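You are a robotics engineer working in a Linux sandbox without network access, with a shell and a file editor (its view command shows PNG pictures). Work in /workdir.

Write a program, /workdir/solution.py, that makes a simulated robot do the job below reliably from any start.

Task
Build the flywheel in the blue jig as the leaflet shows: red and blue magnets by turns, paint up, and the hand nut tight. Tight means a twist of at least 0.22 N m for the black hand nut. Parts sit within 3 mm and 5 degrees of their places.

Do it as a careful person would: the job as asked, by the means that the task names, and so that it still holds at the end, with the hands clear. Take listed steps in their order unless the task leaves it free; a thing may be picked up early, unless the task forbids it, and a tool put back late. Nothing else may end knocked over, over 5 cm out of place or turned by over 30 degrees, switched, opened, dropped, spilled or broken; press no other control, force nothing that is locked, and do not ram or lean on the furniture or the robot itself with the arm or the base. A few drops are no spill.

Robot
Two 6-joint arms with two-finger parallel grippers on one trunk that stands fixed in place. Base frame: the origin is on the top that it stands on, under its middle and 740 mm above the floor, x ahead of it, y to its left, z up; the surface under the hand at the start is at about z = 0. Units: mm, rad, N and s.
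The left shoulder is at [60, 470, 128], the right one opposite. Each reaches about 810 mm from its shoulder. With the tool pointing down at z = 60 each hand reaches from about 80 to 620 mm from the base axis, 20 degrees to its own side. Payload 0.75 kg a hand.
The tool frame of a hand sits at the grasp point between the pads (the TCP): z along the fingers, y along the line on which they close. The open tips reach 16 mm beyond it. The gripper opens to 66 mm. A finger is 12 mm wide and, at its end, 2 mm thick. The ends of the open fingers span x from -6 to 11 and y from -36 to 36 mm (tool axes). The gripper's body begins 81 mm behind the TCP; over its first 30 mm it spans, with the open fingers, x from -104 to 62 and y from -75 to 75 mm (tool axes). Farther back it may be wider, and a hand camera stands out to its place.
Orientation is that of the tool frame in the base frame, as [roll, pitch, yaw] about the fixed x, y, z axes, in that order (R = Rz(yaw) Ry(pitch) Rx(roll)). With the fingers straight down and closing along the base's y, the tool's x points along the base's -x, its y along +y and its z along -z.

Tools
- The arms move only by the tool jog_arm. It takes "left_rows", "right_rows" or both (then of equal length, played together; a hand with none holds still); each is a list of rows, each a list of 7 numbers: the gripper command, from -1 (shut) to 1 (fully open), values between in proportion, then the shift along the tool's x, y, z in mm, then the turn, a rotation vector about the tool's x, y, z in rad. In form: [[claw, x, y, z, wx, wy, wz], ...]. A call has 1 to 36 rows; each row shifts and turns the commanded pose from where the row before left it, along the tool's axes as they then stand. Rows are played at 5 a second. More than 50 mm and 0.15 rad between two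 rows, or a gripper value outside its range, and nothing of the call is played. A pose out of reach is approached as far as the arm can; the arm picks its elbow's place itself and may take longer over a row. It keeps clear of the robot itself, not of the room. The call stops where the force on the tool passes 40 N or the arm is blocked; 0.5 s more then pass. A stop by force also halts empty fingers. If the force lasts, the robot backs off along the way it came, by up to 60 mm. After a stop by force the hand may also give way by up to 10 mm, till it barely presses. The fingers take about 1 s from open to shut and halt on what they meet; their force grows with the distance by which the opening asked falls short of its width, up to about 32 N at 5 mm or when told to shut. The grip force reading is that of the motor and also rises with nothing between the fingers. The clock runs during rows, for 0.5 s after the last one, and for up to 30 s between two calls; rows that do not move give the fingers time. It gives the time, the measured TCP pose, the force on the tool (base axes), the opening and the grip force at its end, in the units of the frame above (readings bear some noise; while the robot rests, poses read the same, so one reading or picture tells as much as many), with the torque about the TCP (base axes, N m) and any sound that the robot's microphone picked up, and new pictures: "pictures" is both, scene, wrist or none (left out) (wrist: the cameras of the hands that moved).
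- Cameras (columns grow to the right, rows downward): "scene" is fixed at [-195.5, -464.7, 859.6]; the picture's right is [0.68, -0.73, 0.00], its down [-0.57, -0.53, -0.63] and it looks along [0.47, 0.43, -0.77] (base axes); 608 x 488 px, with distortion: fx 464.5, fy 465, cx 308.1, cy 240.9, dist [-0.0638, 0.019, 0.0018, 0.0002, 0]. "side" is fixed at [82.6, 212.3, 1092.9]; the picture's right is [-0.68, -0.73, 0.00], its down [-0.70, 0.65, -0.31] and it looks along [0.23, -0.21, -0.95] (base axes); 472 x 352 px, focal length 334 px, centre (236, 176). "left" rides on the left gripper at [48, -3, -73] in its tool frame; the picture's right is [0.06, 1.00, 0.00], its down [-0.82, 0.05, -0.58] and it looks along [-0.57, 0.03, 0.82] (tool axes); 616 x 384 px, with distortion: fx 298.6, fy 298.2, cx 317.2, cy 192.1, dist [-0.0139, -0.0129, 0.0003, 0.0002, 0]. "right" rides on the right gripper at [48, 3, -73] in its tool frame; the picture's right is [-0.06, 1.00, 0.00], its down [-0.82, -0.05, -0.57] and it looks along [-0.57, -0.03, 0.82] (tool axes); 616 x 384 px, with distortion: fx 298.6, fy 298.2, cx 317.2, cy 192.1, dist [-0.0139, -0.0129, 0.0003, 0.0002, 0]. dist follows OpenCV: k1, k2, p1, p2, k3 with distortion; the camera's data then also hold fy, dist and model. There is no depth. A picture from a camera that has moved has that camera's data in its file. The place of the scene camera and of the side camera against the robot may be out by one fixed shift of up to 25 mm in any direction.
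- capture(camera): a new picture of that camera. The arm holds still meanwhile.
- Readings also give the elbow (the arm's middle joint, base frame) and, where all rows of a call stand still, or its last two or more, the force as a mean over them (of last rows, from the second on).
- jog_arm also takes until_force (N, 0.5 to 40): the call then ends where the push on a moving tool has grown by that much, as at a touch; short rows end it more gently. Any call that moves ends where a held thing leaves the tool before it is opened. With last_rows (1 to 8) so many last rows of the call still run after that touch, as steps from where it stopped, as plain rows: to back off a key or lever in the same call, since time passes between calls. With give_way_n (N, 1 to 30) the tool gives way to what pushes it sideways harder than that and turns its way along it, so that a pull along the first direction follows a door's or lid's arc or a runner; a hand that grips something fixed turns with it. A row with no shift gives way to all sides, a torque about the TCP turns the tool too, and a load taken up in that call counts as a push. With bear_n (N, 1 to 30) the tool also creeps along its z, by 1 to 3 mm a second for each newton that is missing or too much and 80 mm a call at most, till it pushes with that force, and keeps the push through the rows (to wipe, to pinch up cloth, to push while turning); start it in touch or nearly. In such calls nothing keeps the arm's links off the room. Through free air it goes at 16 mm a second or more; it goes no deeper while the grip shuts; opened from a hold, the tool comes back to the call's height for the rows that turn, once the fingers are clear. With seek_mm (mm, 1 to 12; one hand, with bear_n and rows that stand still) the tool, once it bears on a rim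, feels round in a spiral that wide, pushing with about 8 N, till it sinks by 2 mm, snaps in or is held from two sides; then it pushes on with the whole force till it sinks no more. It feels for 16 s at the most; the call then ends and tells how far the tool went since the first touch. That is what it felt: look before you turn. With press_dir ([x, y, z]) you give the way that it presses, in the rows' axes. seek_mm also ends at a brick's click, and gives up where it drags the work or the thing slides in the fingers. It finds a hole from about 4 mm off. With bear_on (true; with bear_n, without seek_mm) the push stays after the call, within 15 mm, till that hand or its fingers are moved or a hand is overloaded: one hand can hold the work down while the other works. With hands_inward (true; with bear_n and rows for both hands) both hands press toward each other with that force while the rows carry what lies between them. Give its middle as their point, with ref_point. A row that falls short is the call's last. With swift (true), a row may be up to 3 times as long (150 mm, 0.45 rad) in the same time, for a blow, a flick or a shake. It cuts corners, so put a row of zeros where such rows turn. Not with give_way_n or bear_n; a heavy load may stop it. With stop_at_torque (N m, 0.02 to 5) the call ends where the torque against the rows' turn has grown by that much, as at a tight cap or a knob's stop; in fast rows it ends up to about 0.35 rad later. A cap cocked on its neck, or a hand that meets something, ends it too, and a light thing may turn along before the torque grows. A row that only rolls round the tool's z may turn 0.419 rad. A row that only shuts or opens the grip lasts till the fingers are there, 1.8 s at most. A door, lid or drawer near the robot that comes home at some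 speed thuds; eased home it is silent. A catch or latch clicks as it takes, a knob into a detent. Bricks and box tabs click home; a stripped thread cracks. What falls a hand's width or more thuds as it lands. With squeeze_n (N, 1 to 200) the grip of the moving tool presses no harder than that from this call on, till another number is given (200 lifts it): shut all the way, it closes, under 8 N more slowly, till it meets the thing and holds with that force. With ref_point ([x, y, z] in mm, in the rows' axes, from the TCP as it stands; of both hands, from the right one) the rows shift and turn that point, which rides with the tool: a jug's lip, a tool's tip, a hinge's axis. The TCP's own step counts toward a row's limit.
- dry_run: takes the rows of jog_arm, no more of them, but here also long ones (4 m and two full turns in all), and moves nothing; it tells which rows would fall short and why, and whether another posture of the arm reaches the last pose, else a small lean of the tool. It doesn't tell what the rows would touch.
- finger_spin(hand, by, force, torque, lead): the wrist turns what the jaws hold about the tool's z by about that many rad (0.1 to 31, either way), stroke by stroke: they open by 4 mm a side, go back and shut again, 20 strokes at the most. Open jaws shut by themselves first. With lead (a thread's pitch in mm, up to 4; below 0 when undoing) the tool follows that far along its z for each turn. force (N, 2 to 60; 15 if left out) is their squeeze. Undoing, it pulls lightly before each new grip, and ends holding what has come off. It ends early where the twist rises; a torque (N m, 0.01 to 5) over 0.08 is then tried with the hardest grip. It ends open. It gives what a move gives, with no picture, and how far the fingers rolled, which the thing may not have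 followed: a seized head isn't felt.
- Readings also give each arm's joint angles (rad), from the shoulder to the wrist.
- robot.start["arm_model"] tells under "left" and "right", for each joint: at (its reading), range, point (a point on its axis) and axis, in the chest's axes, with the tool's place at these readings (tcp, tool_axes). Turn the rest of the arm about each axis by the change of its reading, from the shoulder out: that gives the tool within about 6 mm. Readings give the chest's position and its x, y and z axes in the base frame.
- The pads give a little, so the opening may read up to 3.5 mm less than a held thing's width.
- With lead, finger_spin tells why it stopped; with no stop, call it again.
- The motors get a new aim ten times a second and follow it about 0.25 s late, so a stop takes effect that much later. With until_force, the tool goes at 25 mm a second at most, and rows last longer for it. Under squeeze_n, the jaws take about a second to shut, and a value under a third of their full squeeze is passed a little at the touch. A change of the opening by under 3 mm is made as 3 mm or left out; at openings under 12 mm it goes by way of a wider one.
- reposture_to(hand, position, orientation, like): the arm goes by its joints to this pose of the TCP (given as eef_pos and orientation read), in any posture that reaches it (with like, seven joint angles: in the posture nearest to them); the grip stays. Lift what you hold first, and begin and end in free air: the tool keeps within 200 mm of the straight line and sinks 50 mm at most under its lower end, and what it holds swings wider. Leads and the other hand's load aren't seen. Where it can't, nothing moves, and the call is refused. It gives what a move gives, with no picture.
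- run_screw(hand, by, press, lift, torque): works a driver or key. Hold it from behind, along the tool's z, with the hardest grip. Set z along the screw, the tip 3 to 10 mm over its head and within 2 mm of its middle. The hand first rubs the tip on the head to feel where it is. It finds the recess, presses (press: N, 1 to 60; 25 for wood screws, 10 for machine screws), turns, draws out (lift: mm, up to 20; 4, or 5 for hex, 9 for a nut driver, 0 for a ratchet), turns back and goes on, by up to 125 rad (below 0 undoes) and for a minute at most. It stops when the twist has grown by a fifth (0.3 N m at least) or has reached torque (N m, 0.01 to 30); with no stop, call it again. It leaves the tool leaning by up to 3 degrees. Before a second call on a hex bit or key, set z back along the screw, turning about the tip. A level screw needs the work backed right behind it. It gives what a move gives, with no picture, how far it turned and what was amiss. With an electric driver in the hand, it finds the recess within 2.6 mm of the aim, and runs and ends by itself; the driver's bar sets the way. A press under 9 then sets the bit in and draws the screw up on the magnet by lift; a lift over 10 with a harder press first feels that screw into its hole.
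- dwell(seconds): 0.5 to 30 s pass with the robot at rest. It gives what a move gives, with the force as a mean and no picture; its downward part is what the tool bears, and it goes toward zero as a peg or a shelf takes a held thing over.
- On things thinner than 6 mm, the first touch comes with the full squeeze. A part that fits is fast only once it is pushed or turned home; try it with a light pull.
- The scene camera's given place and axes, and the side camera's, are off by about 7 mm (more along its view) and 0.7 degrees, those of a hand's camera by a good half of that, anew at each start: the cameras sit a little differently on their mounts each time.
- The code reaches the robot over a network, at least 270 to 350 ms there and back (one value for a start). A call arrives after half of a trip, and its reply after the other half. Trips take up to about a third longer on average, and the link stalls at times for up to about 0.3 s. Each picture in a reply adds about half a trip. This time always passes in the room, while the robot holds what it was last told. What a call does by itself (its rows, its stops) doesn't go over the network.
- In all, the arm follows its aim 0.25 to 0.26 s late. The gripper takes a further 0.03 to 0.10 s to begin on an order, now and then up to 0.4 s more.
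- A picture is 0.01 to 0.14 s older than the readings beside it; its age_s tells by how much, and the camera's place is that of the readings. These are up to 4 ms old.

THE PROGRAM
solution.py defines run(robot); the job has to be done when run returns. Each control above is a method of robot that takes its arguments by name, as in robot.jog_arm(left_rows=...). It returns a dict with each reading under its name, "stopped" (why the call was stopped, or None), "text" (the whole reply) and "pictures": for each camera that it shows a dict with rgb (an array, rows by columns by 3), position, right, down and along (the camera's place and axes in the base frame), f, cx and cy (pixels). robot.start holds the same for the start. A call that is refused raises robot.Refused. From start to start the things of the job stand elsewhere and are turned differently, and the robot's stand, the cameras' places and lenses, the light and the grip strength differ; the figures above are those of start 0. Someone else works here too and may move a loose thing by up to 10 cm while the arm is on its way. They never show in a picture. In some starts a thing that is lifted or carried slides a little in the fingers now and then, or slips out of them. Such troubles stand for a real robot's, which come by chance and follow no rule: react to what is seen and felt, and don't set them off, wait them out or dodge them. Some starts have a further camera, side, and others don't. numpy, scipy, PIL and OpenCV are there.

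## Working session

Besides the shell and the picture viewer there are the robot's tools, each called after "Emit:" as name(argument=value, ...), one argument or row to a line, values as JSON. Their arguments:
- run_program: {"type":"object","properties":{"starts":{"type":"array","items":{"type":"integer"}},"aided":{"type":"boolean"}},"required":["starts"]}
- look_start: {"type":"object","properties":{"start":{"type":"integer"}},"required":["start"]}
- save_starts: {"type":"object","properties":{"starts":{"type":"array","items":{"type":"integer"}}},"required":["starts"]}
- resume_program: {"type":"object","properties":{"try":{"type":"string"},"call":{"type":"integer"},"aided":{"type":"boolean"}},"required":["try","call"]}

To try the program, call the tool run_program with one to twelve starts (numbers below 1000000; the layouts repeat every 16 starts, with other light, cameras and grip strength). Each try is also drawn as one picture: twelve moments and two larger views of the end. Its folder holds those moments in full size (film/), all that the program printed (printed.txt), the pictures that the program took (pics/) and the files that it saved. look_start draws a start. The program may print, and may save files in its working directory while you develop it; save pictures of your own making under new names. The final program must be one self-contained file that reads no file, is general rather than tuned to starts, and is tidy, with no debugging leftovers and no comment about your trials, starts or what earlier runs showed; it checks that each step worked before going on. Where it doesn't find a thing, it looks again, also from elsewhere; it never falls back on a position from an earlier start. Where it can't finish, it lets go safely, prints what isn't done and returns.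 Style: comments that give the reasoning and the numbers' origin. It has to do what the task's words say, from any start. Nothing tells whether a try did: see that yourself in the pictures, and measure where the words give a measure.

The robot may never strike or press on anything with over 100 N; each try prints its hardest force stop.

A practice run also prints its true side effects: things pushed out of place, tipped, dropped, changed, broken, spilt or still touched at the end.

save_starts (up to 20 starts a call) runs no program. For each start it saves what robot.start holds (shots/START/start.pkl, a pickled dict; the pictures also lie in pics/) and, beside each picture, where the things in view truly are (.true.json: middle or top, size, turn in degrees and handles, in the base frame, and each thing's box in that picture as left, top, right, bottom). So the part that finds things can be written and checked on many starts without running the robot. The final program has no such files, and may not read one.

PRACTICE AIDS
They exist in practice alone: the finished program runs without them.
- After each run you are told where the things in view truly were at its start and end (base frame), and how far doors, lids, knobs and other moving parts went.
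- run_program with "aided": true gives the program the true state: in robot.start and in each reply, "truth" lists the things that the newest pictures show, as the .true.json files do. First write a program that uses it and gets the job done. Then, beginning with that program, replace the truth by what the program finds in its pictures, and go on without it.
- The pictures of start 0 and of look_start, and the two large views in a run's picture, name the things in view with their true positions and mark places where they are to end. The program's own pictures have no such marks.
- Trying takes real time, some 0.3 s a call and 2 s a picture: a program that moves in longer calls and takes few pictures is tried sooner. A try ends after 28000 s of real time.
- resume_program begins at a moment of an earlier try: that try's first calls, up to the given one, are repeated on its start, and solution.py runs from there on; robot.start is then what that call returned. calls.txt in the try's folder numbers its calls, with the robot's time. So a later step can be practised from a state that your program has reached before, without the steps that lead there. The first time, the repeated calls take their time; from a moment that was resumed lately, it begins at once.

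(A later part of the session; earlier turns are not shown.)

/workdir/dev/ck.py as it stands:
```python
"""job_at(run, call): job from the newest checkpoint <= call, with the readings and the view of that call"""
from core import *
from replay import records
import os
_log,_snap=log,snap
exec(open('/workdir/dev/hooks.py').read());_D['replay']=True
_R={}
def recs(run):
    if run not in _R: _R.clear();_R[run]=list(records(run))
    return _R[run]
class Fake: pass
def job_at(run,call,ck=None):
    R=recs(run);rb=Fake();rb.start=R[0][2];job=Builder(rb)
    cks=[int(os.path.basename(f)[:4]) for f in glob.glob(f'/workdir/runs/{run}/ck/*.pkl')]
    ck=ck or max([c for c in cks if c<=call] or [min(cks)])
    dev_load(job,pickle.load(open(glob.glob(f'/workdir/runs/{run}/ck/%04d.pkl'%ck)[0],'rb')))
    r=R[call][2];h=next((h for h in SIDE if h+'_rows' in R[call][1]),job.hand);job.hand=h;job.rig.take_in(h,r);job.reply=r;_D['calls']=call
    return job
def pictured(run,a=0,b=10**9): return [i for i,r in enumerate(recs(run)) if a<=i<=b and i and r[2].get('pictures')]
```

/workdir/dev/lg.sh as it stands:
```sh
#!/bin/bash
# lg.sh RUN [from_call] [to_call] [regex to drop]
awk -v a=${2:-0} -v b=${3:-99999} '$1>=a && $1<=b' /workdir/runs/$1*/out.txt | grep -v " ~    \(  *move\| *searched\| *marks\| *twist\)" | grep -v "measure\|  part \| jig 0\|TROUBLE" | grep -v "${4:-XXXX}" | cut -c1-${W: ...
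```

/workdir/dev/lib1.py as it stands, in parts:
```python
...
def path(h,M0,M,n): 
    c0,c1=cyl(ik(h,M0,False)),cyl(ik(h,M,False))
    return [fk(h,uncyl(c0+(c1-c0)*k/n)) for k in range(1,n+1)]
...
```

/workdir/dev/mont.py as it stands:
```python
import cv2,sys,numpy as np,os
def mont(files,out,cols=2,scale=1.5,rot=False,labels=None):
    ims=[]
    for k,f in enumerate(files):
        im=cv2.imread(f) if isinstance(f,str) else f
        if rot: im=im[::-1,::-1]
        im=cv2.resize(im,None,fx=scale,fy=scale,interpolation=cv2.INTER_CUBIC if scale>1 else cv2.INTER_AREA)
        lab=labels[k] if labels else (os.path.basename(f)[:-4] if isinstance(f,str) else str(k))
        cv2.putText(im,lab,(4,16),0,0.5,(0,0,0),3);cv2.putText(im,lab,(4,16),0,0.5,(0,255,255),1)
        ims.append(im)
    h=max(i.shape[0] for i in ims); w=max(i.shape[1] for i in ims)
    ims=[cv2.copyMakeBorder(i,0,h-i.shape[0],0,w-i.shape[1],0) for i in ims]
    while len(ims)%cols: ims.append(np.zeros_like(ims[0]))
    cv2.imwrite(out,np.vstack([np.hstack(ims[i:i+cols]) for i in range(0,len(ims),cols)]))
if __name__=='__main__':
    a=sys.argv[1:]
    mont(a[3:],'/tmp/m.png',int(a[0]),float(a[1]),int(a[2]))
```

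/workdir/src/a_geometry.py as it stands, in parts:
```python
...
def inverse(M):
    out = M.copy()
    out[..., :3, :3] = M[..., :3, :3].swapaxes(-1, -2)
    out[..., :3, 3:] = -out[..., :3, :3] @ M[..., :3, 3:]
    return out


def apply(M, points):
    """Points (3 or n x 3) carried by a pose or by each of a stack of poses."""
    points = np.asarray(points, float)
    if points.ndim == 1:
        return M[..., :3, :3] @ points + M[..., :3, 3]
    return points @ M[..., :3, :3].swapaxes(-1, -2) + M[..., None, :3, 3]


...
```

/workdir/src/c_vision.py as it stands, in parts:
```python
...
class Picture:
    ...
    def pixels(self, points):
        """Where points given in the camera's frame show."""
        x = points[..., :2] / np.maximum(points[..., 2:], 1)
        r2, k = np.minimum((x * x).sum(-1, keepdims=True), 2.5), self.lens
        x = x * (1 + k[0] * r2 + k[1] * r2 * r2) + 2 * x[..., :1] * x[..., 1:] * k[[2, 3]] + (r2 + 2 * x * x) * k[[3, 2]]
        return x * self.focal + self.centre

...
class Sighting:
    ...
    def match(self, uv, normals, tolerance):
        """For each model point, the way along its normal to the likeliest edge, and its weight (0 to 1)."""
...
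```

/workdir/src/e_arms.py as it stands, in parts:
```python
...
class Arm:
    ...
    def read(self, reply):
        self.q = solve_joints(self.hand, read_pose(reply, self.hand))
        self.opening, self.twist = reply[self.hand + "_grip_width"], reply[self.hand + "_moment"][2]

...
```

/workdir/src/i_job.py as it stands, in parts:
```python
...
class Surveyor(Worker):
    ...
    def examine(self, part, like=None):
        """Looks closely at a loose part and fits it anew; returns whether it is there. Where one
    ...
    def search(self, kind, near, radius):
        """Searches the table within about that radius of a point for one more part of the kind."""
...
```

```bash
cd /workdir; W=140 dev/lg.sh 018_start97 46 63 " fit \| jig \|marks\|guide"; echo ...;  W=140 dev/lg.sh 018_start97 115 143 " jig \|marks\|guide"
```

```text
46 215    check seated 0.35 = 0.44 0.80, 0.99 [0.1 0.2 -0.0|-0.4 -0.0 -0.2] proud 0.35 = 0.43 0.80 [0.1 -0.1 0.2|-0.6 -0.0 -0.3]
46 215 PART hub 0.67 (338.6 12.3 -0.0 t0.0 h-76.6) ('right', 0.3)
47 222    plan cost 0.3 lean 0 opening 41 goal 0
49 227    at [ 0.95 -0.86 -1.24]
50 228    at [1.1  0.16 1.97]
52 231    grip 30.3 of 31.0
53 233 ~       truth flywheel hub [336.0, 14.0, 40.0] yaw -165.0 tilt 0
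53 233    feel 0.58 1.00 [-0.2 -0.0 -0.0|-0.0 -0.2 -0.1] *
53 233    deliver ('cost 0.0', '(0.0 0.0 34.0 t0.0 h0.0)')
54 239 ~       truth flywheel hub [270.0, -140.0, 102.0] yaw -86.0 tilt 1
54 239    feel 0.56 1.00 [0.2 -0.0 2.5|0.0 -0.4 -0.8] 
54 239    over [0.3 0.5 57.6|0.2 -0.2 0.5]
55 241 ~       truth flywheel hub [270.0, -140.0, 76.0] yaw -87.0 tilt 1
55 241    feel 0.66 1.00 [-0.0 0.0 0.2|0.0 0.6 -3.6] 
55 241    over [0.2 0.3 30.6|0.1 0.3 3.4]
56 244 ~       truth flywheel hub [271.0, -140.0, 76.0] yaw -90.0 tilt 0
56 244    feel 0.68 1.00 [-0.0 0.0 0.1|-0.1 -0.0 -0.0] 
56 244    over [0.8 -0.4 30.5|-0.0 0.1 -0.2]
57 246 ~       truth flywheel hub [271.0, -140.0, 64.0] yaw -90.0 tilt 0
57 246    feel 0.71 1.00 [-0.0 0.0 0.0|-0.0 -0.0 0.1] 
57 246    depth 19.2 [0.5 0.3 19.2|-0.1 0.0 -0.4]
58 248 ~       truth flywheel hub [270.0, -140.0, 46.0] yaw -89.0 tilt 0
63 257    check seated 0.69 = 0.83 0.83, 1.00 [-0.2 0.7 0.2|0.3 -0.4 0.8] proud 0.69 = 0.83 0.84 [-0.2 0.7 0.2|0.4 -0.6 0.8]
63 257 PART rivet 0.73 (397.4 -470.0 -0.0 t0.0 h0.0) ('right', 0.9)
...
115 423    check seated 0.42 = 0.75 0.56, 1.00 [-0.4 0.2 -0.3|0.0 -0.1 0.8] proud 0.47 = 0.74 0.63 [-0.9 -0.0 1.8|2.1 -3.4 0.8]
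115 423 PART rivet 0.62 (443.1 -79.3 -0.0 t0.0 h0.0) ('right', 1.1)
116 427    fit rivet 0.32 = 0.57 0.57, 1.00 (442.0 -80.3 -0.8 t0.6 h-0.0) [-1.0 -0.9 -0.8|-0.4 0.5 -0.0]
116 427    fit rivet 0.14 = 0.45 0.32, 1.00 (456.7 -55.2 2.2 t80.0 h-121.7) [7.9 14.9 -6.9|82.4 46.0 -98.2]
116 427    fit rivet 0.18 = 0.44 0.41, 1.00 (447.8 -70.4 21.8 t179.7 h-74.6) [4.7 8.9 -0.2|73.1 -164.2 -0.3]
116 427    fit rivet 0.32 = 0.57 0.57, 1.00 (442.0 -80.3 -0.8 t0.6 h-0.0) [-1.0 -0.9 -0.8|-0.4 0.5 -0.0]
116 427    fit rivet 0.28 = 0.58 0.48, 1.00 (443.0 -69.3 0.1 t25.1 h-0.1) [0.0 5.3 -1.0|25.1 0.9 -0.1]
116 427    fit rivet 0.28 = 0.58 0.48, 1.00 (443.0 -69.3 0.1 t25.1 h-0.1) [0.0 5.3 -1.0|25.1 0.9 -0.1]
117 433    fit rivet 0.34 = 0.62 0.55, 1.00 (441.7 -78.7 -0.9 t1.0 h-0.0) [-1.3 0.7 -0.9|-0.7 0.7 -0.0]
117 433    fit rivet 0.34 = 0.62 0.55, 1.00 (441.7 -78.7 -0.9 t1.0 h-0.0) [-1.3 0.7 -0.9|-0.7 0.7 -0.0]
117 433    fit rivet 0.08 = 0.32 0.25, 1.00 (442.2 -70.5 -0.2 t21.5 h-0.1) [-0.8 4.8 -0.9|21.5 0.4 -0.1]
117 433    fit rivet 0.08 = 0.32 0.25, 1.00 (442.2 -70.5 -0.2 t21.5 h-0.1) [-0.8 4.8 -0.9|21.5 0.4 -0.1]
117 433    plan cost 1.2 lean 0 opening 21 goal 8
118 439 ~       truth steel rivet [408.0, -170.0, 4.0] yaw -51.0 tilt 80
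118 439    fit rivet 0.01 = 0.12 0.07, 1.00 (441.5 -74.5 -0.8 t1.1 h-0.0) [-0.2 4.3 0.1|-0.1 0.1 0.0]
118 439 trouble: the rivet has gone
119 442 PART rivet 1.33 (441.7 -78.7 -0.9 t1.0 h-0.0) ('right', 1.2)
120 446    fit rivet 0.01 = 0.10 0.07, 1.00 (424.7 -76.4 -0.1 t0.3 h-0.0) [-17.1 2.2 0.8|0.8 -0.4 0.0]
120 446    fit rivet 0.01 = 0.15 0.08, 1.00 (439.5 -65.4 2.3 t80.1 h-167.3) [-12.9 10.8 -5.9|108.7 11.3 -131.0]
120 446    fit rivet 0.02 = 0.16 0.10, 1.00 (458.2 -87.2 22.0 t179.8 h35.5) [16.4 -8.7 0.9|-155.9 -89.9 1.4]
120 446    fit rivet 0.01 = 0.12 0.07, 1.00 (459.3 -87.8 -1.0 t1.0 h-0.1) [17.6 -9.1 -0.1|0.0 0.0 -0.0]
120 446    fit rivet 0.11 = 0.36 0.30, 1.00 (467.9 -89.9 22.4 t170.9 h31.2) [27.3 -12.5 1.4|148.6 85.5 2.2]
120 446    fit rivet 0.01 = 0.14 0.08, 1.00 (440.0 -72.5 2.9 t81.7 h-175.9) [-12.4 3.5 -5.6|112.6 23.0 -134.9]
120 446 SEARCH rivet [441.8  -78.61  10.09] 120
122 451   found rivet 0.56 (497.0 -112.8 2.3 t80.0 h120.0)
123 456    fit rivet 0.12 = 0.40 0.30, 1.00 (483.7 -110.2 0.4 t0.2 h-0.0) [-7.8 -6.8 7.2|81.1 -46.8 -97.1]
123 456    fit rivet 0.35 = 0.57 0.61, 1.00 (484.0 -99.4 2.4 t80.0 h-51.9) [-0.9 -4.5 0.1|-0.0 0.1 -171.9]
123 456    fit rivet 0.14 = 0.40 0.34, 1.00 (485.0 -114.2 22.0 t179.7 h-34.5) [-6.6 -10.8 6.8|-43.0 -96.0 52.2]
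123 456    fit rivet 0.13 = 0.35 0.39, 1.00 (495.3 -114.4 2.3 t80.2 h125.6) [-2.6 -2.2 -0.1|-0.2 -0.2 5.7]
123 456    fit rivet 0.34 = 0.55 0.62, 1.00 (484.3 -99.3 2.9 t81.5 h-43.4) [-0.8 -4.6 0.3|11.2 10.1 -171.2]
123 456    fit rivet 0.40 = 0.64 0.62, 1.00 (488.0 -113.6 22.7 t163.6 h73.8) [-1.5 -12.5 7.9|-57.6 -101.2 59.9]
124 464    fit rivet 0.28 = 0.50 0.56, 1.00 (485.6 -115.7 22.7 t165.2 h59.5) [-4.4 -14.6 7.8|-56.1 -99.0 60.5]
124 464    fit rivet 0.17 = 0.36 0.47, 1.00 (484.4 -106.0 2.2 t80.0 h-52.4) [-0.5 -11.2 -0.1|0.1 0.0 -172.4]
124 464    fit rivet 0.16 = 0.36 0.44, 1.00 (484.4 -105.9 2.6 t80.7 h-43.4) [-0.7 -11.3 0.1|11.9 9.1 -171.2]
124 464    fit rivet 0.09 = 0.32 0.30, 1.00 (480.8 -113.5 21.8 t179.6 h-103.6) [-10.9 -10.1 6.6|-42.8 -95.7 52.2]
124 464 PART rivet 1.27 (485.6 -115.7 22.7 t165.2 h59.5) None
125 470    fit rivet 0.19 = 0.45 0.41, 1.00 (486.6 -134.2 0.6 t0.2 h-0.0) [-0.6 -16.2 -0.5|-166.0 -17.1 -10.4]
125 470    fit rivet 0.21 = 0.43 0.49, 1.00 (508.0 -116.1 2.8 t79.7 h-169.7) [10.1 -0.0 -7.3|-10.4 105.7 -13.1]
125 470    fit rivet 0.32 = 0.56 0.57, 1.00 (491.8 -117.4 22.1 t179.3 h23.1) [4.6 0.8 -1.0|14.3 6.2 -23.8]
125 470    fit rivet 0.35 = 0.57 0.60, 1.00 (490.3 -126.7 22.5 t164.4 h57.3) [4.7 -11.2 -0.2|-0.7 -0.4 -1.2]
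125 470    fit rivet 0.41 = 0.59 0.70, 1.00 (492.4 -128.0 22.5 t168.9 h107.6) [7.0 -11.1 -0.4|6.5 -1.2 -1.7]
125 470    fit rivet 0.52 = 0.67 0.79, 1.00 (489.6 -121.5 22.4 t159.7 h-166.8) [6.2 -3.4 -0.0|17.8 -13.9 -21.1]
126 475    fit rivet 0.15 = 0.30 0.50, 1.00 (492.4 -131.2 22.3 t160.8 h-173.4) [8.8 -13.3 -0.2|16.5 -13.0 -21.3]
126 475    fit rivet 0.23 = 0.48 0.48, 1.00 (492.4 -129.7 22.0 t168.5 h110.5) [7.0 -12.8 -0.8|6.6 -1.7 -1.7]
126 475    fit rivet 0.22 = 0.39 0.57, 1.00 (492.2 -128.6 22.4 t164.7 h58.1) [6.6 -13.0 -0.3|-0.5 -0.3 -1.1]
126 475    fit rivet 0.22 = 0.44 0.50, 1.00 (495.6 -119.8 22.0 t179.3 h8.3) [8.4 -1.7 -1.1|14.3 6.1 -23.7]
126 475 trouble: the rivet can't be reached
127 481 PART rivet 0.62 (353.4 -248.3 -0.0 t0.0 h0.0) ('right', 1.1)
128 486    fit rivet 0.34 = 0.62 0.54, 1.00 (353.2 -247.5 -0.0 t0.2 h-0.0) [-0.2 0.9 -0.0|-0.2 -0.0 -0.0]
128 486    fit rivet 0.17 = 0.41 0.40, 1.00 (375.1 -233.6 2.8 t79.7 h-146.9) [12.6 8.8 -6.3|97.5 28.9 -116.7]
128 486    fit rivet 0.12 = 0.36 0.34, 1.00 (359.7 -243.9 22.6 t180.0 h163.7) [6.3 4.4 0.6|-171.2 -55.6 0.1]
128 486    fit rivet 0.34 = 0.62 0.54, 1.00 (353.2 -247.5 -0.0 t0.2 h-0.0) [-0.2 0.9 -0.0|-0.2 -0.0 -0.0]
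128 486    fit rivet 0.43 = 0.70 0.61, 1.00 (358.1 -242.0 -0.0 t18.5 h0.6) [2.5 3.6 -0.6|14.3 -11.8 0.6]
128 486    fit rivet 0.43 = 0.70 0.61, 1.00 (358.1 -242.0 -0.0 t18.5 h0.6) [2.5 3.6 -0.6|14.3 -11.8 0.6]
129 492    fit rivet 0.15 = 0.44 0.34, 1.00 (357.6 -242.4 0.5 t16.8 h0.6) [1.7 3.8 0.0|10.8 -12.9 0.6]
129 492    fit rivet 0.15 = 0.44 0.34, 1.00 (357.6 -242.4 0.5 t16.8 h0.6) [1.7 3.8 0.0|10.8 -12.9 0.6]
129 492    fit rivet 0.37 = 0.63 0.59, 1.00 (353.1 -246.1 -0.2 t0.5 h-0.0) [-0.2 2.3 -0.2|-0.2 0.4 -0.0]
129 492    fit rivet 0.37 = 0.63 0.59, 1.00 (353.1 -246.1 -0.2 t0.5 h-0.0) [-0.2 2.3 -0.2|-0.2 0.4 -0.0]
129 492    plan cost 1.1 lean 0 opening 21 goal 10
130 498    fit rivet 0.39 = 0.64 0.62, 1.00 (353.1 -247.3 -0.6 t0.5 h-0.0) [-0.1 -1.2 -0.4|-0.2 -0.1 0.0]
131 500    at [-1.33 -0.82 -1.75]
132 501    at [-1.44 -0.64 -1.16]
133 503 ~       truth steel rivet [352.0, -245.0, 11.0] yaw 82.0 tilt 1
133 503    grip 9.2 of 11.0
134 505 ~       truth steel rivet [351.0, -246.0, 38.0] yaw 82.0 tilt 1
134 505    feel 0.81 1.00 [-0.1 0.2 0.1|-1.6 0.2 0.1] *
134 505    deliver ('cost 0.8', '(-23.4 13.5 22.0 t0.0 h120.0)')
135 513 ~       truth steel rivet [247.0, -125.0, 69.0] yaw -157.0 tilt 1
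135 513    feel 0.74 1.00 [0.0 -0.1 -0.2|1.0 -0.2 -0.0] 
135 513    over [1.0 1.8 36.2|1.3 -0.4 0.0]
136 515 ~       truth steel rivet [248.0, -126.0, 56.0] yaw -157.0 tilt 1
136 515    feel 0.71 1.00 [0.0 0.2 0.2|-1.0 0.4 0.0] 
136 515    over [1.6 0.0 23.7|-0.9 0.0 -0.1]
137 517 ~       truth steel rivet [247.0, -126.0, 48.0] yaw -157.0 tilt 1
137 517    feel 0.60 1.00 [0.0 -0.0 -0.0|0.0 0.1 -0.0] 
137 517    depth 14.8 [-0.2 -0.7 14.8|-0.2 0.3 0.2]
138 519 ~       truth steel rivet [247.0, -126.0, 36.0] yaw -159.0 tilt 0
138 519    sink to 3.0
138 519    feel 0.90 1.00 [-0.1 -0.0 0.1|0.1 -0.4 0.0] 
138 519    depth 3.2 [0.2 -0.3 3.1|0.2 -0.4 -0.2]
139 522 ~       truth flywheel hub [269.0, -140.0, 46.0] yaw -92.0 tilt 0
139 522 ~       truth steel rivet [247.0, -126.0, 33.0] yaw 175.0 tilt 0
139 522 ~       truth steel rivet [240.0, -171.0, 38.0] yaw -159.0 tilt 80
139 522 ~       truth steel rivet [269.0, -167.0, 33.0] yaw 20.0 tilt 0
139 522 ~       truth steel rivet [293.0, -127.0, 33.0] yaw 22.0 tilt 0
141 528    check seated 0.74 = 0.86 0.86, 1.00 [0.0 0.3 0.1|0.0 0.0 1.2] proud 0.74 = 0.87 0.85 [0.6 -1.2 2.1|0.6 -0.2 1.2]
141 528 PART rivet 0.20 (492.4 -129.7 22.0 t168.5 h110.5) None
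142 540    fit rivet 0.22 = 0.50 0.45, 1.00 (485.0 -121.7 0.3 t0.3 h0.0) [-9.3 9.1 -0.0|-172.5 -14.4 -14.6]
142 540    fit rivet 0.36 = 0.62 0.58, 1.00 (504.3 -132.2 2.2 t80.0 h170.7) [-0.7 0.4 -7.1|5.4 109.5 -19.3]
142 540    fit rivet 0.24 = 0.44 0.55, 1.00 (486.9 -129.6 21.9 t179.7 h154.6) [-7.3 1.3 -0.4|0.9 11.5 50.3]
142 540    fit rivet 0.00 = 0.00 0.00, 0.00 (508.7 -138.1 22.0 t168.5 h110.5) [16.4 -8.4 -0.0|0.0 0.0 0.0]
142 540    fit rivet 0.41 = 0.72 0.57, 1.00 (504.6 -134.6 3.5 t83.9 h-177.3) [-0.0 -0.5 -6.6|-3.3 105.2 -42.1]
142 540    fit rivet 0.45 = 0.65 0.68, 1.00 (486.6 -129.4 22.4 t163.9 h-70.9) [-7.4 4.5 0.6|15.2 3.3 51.1]
143 548    fit rivet 0.14 = 0.33 0.41, 1.00 (491.9 -122.3 22.1 t164.1 h-68.4) [-2.1 11.5 0.3|15.2 3.8 51.1]
143 548    fit rivet 0.00 = 0.16 0.00, 0.00 (513.4 -134.5 3.5 t83.9 h-177.3) [8.7 -0.3 -6.6|-3.3 105.2 -42.1]
143 548    fit rivet 0.11 = 0.32 0.34, 1.00 (501.4 -134.1 2.1 t80.5 h171.3) [-3.6 -1.7 -7.3|4.8 108.9 -18.8]
143 548    fit rivet 0.20 = 0.39 0.51, 1.00 (492.0 -122.5 -0.3 t0.3 h0.0) [-2.3 8.3 -0.5|-172.4 -14.4 -14.6]
143 548 trouble: the rivet can't be reached
```

```bash
cd /workdir; W=130 dev/lg.sh 018_start99 97 120 " jig \|guide\| fit \|  at "; echo ...;  W=130 dev/lg.sh 018_start99 133 243 " jig \|guide\| fit \|feel"
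```

```text
98 379    check seated 0.45 = 0.70 0.64, 1.00 [0.3 0.2 -0.1|-0.0 0.0 -0.3] proud 0.44 = 0.70 0.63 [-2.0 0.6 2.1|-0.4 1.3 -0.3]
98 379 PART rivet 0.66 (184.3 -100.7 -0.0 t0.0 h0.0) ('right', 1.0)
100 393    marks [0.2  0.2  0.33 0.28]
100 393    plan cost 1.0 lean 0 opening 21 goal 8
103 403 ~       truth steel rivet [190.0, -101.0, 11.0] yaw 153.0 tilt 4
103 403    grip 9.5 of 11.0
104 405 ~       truth steel rivet [190.0, -104.0, 36.0] yaw 153.0 tilt 3
104 405    feel 0.74 1.00 [0.3 0.3 -1.2|-2.3 0.7 0.1] *
104 405    deliver ('cost 1.0', 'spot (34.9 -149.4 0.0 t0.0 h0.0)')
105 410 ~       truth steel rivet [41.0, -148.0, 28.0] yaw 153.0 tilt 1
105 410    feel 0.78 1.00 [0.1 0.0 -0.0|-0.0 -0.1 0.0] 
106 412 ~       truth steel rivet [40.0, -147.0, 12.0] yaw 154.0 tilt 1
106 412    put down [-0.4 3.0 1.6|0.1 -0.2 0.3]
107 413 ~       truth steel rivet [40.0, -147.0, 11.0] yaw 155.0 tilt 0
108 415 PART rivet 2.00 (34.5 -146.3 0.0 t0.0 h0.0) ('right', 1.0)
109 418    plan cost 1.1 lean 0 opening 21 goal 8
113 425 ~       truth steel rivet [40.0, -147.0, 11.0] yaw 155.0 tilt 1
113 425    grip 9.5 of 11.0
114 427 ~       truth steel rivet [40.0, -148.0, 38.0] yaw 155.0 tilt 1
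114 427    feel 0.83 1.00 [0.0 0.0 -0.4|-0.6 -1.0 0.0] *
114 427    deliver ('cost 1.6', '(-23.4 -13.5 22.0 t0.0 h-30.0)')
115 432 ~       truth steel rivet [197.0, -3.0, 70.0] yaw 124.0 tilt 1
115 432    feel 0.67 1.00 [0.0 0.1 -0.1|-0.6 0.2 -0.0] 
115 432    over [-0.2 0.8 37.6|1.1 -0.2 0.2]
116 435 ~       truth steel rivet [195.0, -1.0, 58.0] yaw 124.0 tilt 0
116 435    feel 0.69 1.00 [0.1 -0.1 -0.1|0.3 0.2 0.0] 
116 435    over [-2.3 1.6 25.7|-0.6 0.8 0.3]
117 437 ~       truth steel rivet [197.0, -3.0, 46.0] yaw 124.0 tilt 1
117 437    feel 0.68 1.00 [-0.1 -0.0 0.3|0.1 -0.1 0.0] 
117 437    depth 12.9 [0.3 0.3 12.9|0.1 -0.1 -0.2]
118 439 ~       truth flywheel hub [221.0, 10.0, 46.0] yaw -91.0 tilt 0
118 439 ~       truth steel rivet [197.0, -4.0, 39.0] yaw 126.0 tilt 2
118 439 ~       truth steel rivet [220.0, -17.0, 33.0] yaw -114.0 tilt 0
118 439    sink to 4.5
118 439    feel 0.73 1.00 [-0.0 -0.1 0.2|0.3 0.4 -0.0] 
118 439    depth 6.4 [-0.2 0.3 6.3|-0.3 0.0 -0.1]
119 441 ~       truth steel rivet [197.0, -4.0, 33.0] yaw 132.0 tilt 0
...
133 483    check seated 0.73 = 0.88 0.83, 1.00 [0.1 -0.1 -0.1|0.1 0.0 -0.6] proud 0.74 = 0.88 0.84 [0.3 -1.1 1.7|1.6 0.5 -0.6]
133 483 PART rivet 0.49 (446.3 134.6 -0.0 t0.0 h0.0) ('left', 1.8)
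136 507    marks [0.3  0.26 0.16 0.25]
136 507 trouble: the rivet can't be reached
137 510 PART rivet 0.20 (472.4 117.0 2.4 t79.9 h172.8) None
139 521    marks [0.16 0.28 0.08 0.06]
139 521 trouble: the rivet can't be reached
140 524 PART rivet 0.20 (457.8 128.0 0.8 t19.9 h0.4) None
142 534    marks [0.23 0.22 0.17 0.11]
142 534    plan cost 2.0 lean 10 opening 21 goal 12
144 543    at [-0.41  3.27 -1.96]
145 545    at [-0.78  3.39 -1.33]
147 547    grip 0.0 of 11.0
147 547 trouble: the fingers didn't close on the rivet
148 550 PART rivet 1.23 (445.4 135.0 0.6 t0.2 h0.1) ('left', 3.5)
148 550 SEARCH rivet [445.41 134.99  11.56] 120
150 556   found rivet 0.65 (236.6 -19.6 32.3 t80.0 h-48.0)
152 568    marks [0.13 0.1  0.15 0.1 ]
153 572   found rivet 0.63 (227.1 20.7 96.0 t180.0 h0.0)
154 577 PART rivet 1.50 (216.9 11.1 55.3 t0.8 h-0.0) ('right', 1.1)
157 598    marks [0.49 0.53 0.16 0.21]
157 598 trouble: the rivet can't be reached
158 603 PART rivet 0.20 (213.4 8.5 33.2 t0.1 h0.0) None
161 628    marks [0.2  0.35 0.18 0.17]
161 628 trouble: the rivet can't be reached
162 633 PART rivet 0.20 (216.7 10.0 33.4 t0.2 h-0.0) None
164 647    marks [0.12 0.14 0.16 0.16]
164 647 SEARCH rivet [216.69  10.07  44.44] 120
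166 652   found rivet 0.53 (171.0 -136.4 2.3 t80.0 h168.0)
168 666    marks [0.21 0.21 0.17 0.12]
168 666 PART rivet 1.21 (170.3 -149.3 4.3 t85.6 h132.7) None
171 686    marks [0.19 0.19 0.05 0.08]
171 686 SEARCH rivet [ 166.   -139.22    5.13] 120
173 690   found rivet 0.57 (138.4 78.6 16.3 t80.0 h0.0)
175 705    marks [0.15 0.11 0.15 0.06]
176 711   found rivet 0.55 (180.8 8.5 36.3 t80.0 h-168.0)
179 728   found rivet 0.69 (275.7 -58.8 2.3 t80.0 h0.0)
181 741    marks [0.16 0.14 0.11 0.09]
182 746   found rivet 0.60 (312.6 -149.7 2.3 t80.0 h96.0)
184 759    marks [0.24 0.23 0.19 0.19]
184 759 PART rivet 1.24 (314.9 -156.8 2.9 t81.9 h91.0) None
186 772    marks [0.   0.   0.19 0.13]
186 772 SEARCH rivet [ 314.76 -145.89    4.43] 120
190 786   found rivet 0.60 (274.3 41.6 2.3 t80.0 h0.0)
192 800    marks [0.07 0.26 0.04 0.17]
192 800 PART rivet 1.26 (264.0 35.7 36.0 t179.8 h-83.8) None
195 844    marks [0.07 0.08 0.07 0.05]
195 844 SEARCH rivet [263.96  35.69  24.99] 120
198 854   found rivet 0.63 (222.2 27.1 96.0 t180.0 h0.0)
199 859 PART rivet 1.53 (216.0 11.7 58.4 t0.9 h-0.0) ('right', 1.1)
201 872    plan cost 2.3 lean 10 opening 21 goal 18
203 877    at [-1.24 -0.15  0.16]
203 877    at [-1.24 -0.15  0.16]
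204 879    grip 0.0 of 11.0
204 879 trouble: the fingers didn't close on the rivet
205 881 PART rivet 1.51 (214.1 33.6 31.5 t0.6 h0.0) ('right', 2.7)
207 897    marks [0.18 0.19 0.34 0.28]
207 897    plan cost 3.5 lean 12 opening 21 goal 5
209 905    at [-0.76 -0.77 -2.14]
210 906    at [-1.05 -0.99 -1.43]
212 909    grip 0.0 of 11.0
212 909 trouble: the fingers didn't close on the rivet
213 912 PART rivet 1.34 (217.2 37.4 27.1 t10.8 h0.1) ('right', 5.2)
215 925    marks [0.43 0.46 0.21 0.09]
215 925    plan cost 5.8 lean 12 opening 21 goal 17
217 931    at [-1.22 -1.22 -1.38]
218 932    at [-1.13 -1.19 -0.49]
219 934 ~       truth steel rivet [220.0, 37.0, 33.0] yaw 179.0 tilt 3
219 934    grip 9.5 of 11.0
220 936 ~       truth steel rivet [221.0, 36.0, 62.0] yaw 179.0 tilt 2
220 936 ~       truth steel rivet [197.0, 23.0, 33.0] yaw 18.0 tilt 0
220 936    deliver ('cost 3.2', 'spot (34.9 -149.4 0.0 t0.0 h-100.0)')
221 944 ~       truth steel rivet [38.0, -147.0, 25.0] yaw 76.0 tilt 29
222 946 ~       truth steel rivet [36.0, -148.0, 10.0] yaw 77.0 tilt 28
222 946    put down [0.1 1.5 -0.3|0.3 -0.2 -0.1]
223 948 ~       truth steel rivet [38.0, -135.0, 4.0] yaw -74.0 tilt 80
224 950 PART rivet 2.00 (34.9 -147.9 0.0 t0.0 h-100.0) ('right', 1.0)
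226 962    marks [0.15 0.2  0.18 0.11]
226 962 SEARCH rivet [  34.95 -147.86   11.  ] 120
228 967   found rivet 0.53 (22.6 -138.7 2.3 t80.0 h24.0)
230 977    marks [0.34 0.31 0.31 0.32]
230 977 PART rivet 1.34 (23.4 -137.5 1.3 t79.6 h19.5) ('right', 7.3)
232 992    marks [0.41 0.42 0.29 0.28]
232 992    plan cost 6.6 lean 34 opening 21 goal (34.9 -149.4 0.0 t0.0 h0.0)
234 1002    at [-0.96 -0.6  -0.7 ]
235 1004    at [-0.15 -0.72  0.5 ]
236 1005    grip 9.5 of 11.0
237 1007 ~       truth steel rivet [37.0, -137.0, 32.0] yaw -72.0 tilt 80
237 1007    deliver None
238 1011 ~       truth steel rivet [55.0, -103.0, 20.0] yaw -69.0 tilt 79
239 1013 ~       truth steel rivet [53.0, -104.0, 4.0] yaw -68.0 tilt 79
239 1013    put down [-0.1 1.5 0.7|0.2 0.0 0.3]
240 1014 ~       truth steel rivet [53.0, -102.0, 4.0] yaw -68.0 tilt 80
241 1017 PART rivet 2.00 (39.7 -106.7 2.3 t80.0 h20.0) ('right', 6.8)
243 1030    marks [0.42 0.39 0.39 0.39]
243 1030 trouble: the rivet can't be reached
```

```bash
cd /workdir/dev; export OMP_NUM_THREADS=1; cat > exs.py <<'E'
"""exs.py RUNGLOB kind: crops of the close views that examine() took of false or doubtful parts"""
import sys,glob,os,re
from ck import *
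from mont import mont
ims=[];lab=[]
for run in sorted(glob.glob('/workdir/runs/'+sys.argv[1])):
    nm=os.path.basename(run);lines=open(run+'/out.txt').read().split('\n');last=None
    for i,l in enumerate(lines):
        m=re.match(r'(\d+) \d+    marks \[(.*)\]',l)
        if not m or 'fit '+sys.argv[2] not in lines[i-1]: continue
        marks=np.array(m[2].split(),float);n=int(m[1]);k=marks.argmax()
        if marks.max()<.2: continue
        f=re.search(r'\((\S+) (\S+) (\S+) t(\S+) h',lines[i-len(marks)+k]);p=np.array([float(f[j]) for j in (1,2,3)])
        job=job_at(nm,n);v=job.rig.view
        uv=v.picture.pixels(apply(inverse(v.picture.pose),p+(0,0,4)));x,y=np.clip(uv.astype(int),45,(570,338))
        ims.append(cv2.resize(v.picture.rgb[y-45:y+45,x-45:x+45][::-1,::-1,::-1],(180,180),interpolation=cv2.INTER_CUBIC));lab.append('%s:%d %.2f t%.0f'%(nm[12:] or nm[-3:],n,marks.max(),float(f[4])));lab[-1]=nm.split('start')[1]+':%d %.2f t%.0f'%(n,marks.max(),float(f[4]))
print(len(ims));mont(ims[:100],'/tmp/m.png',10,1,labels=lab[:100])
E
python3 exs.py '018*' rivet
```

```text
141
```

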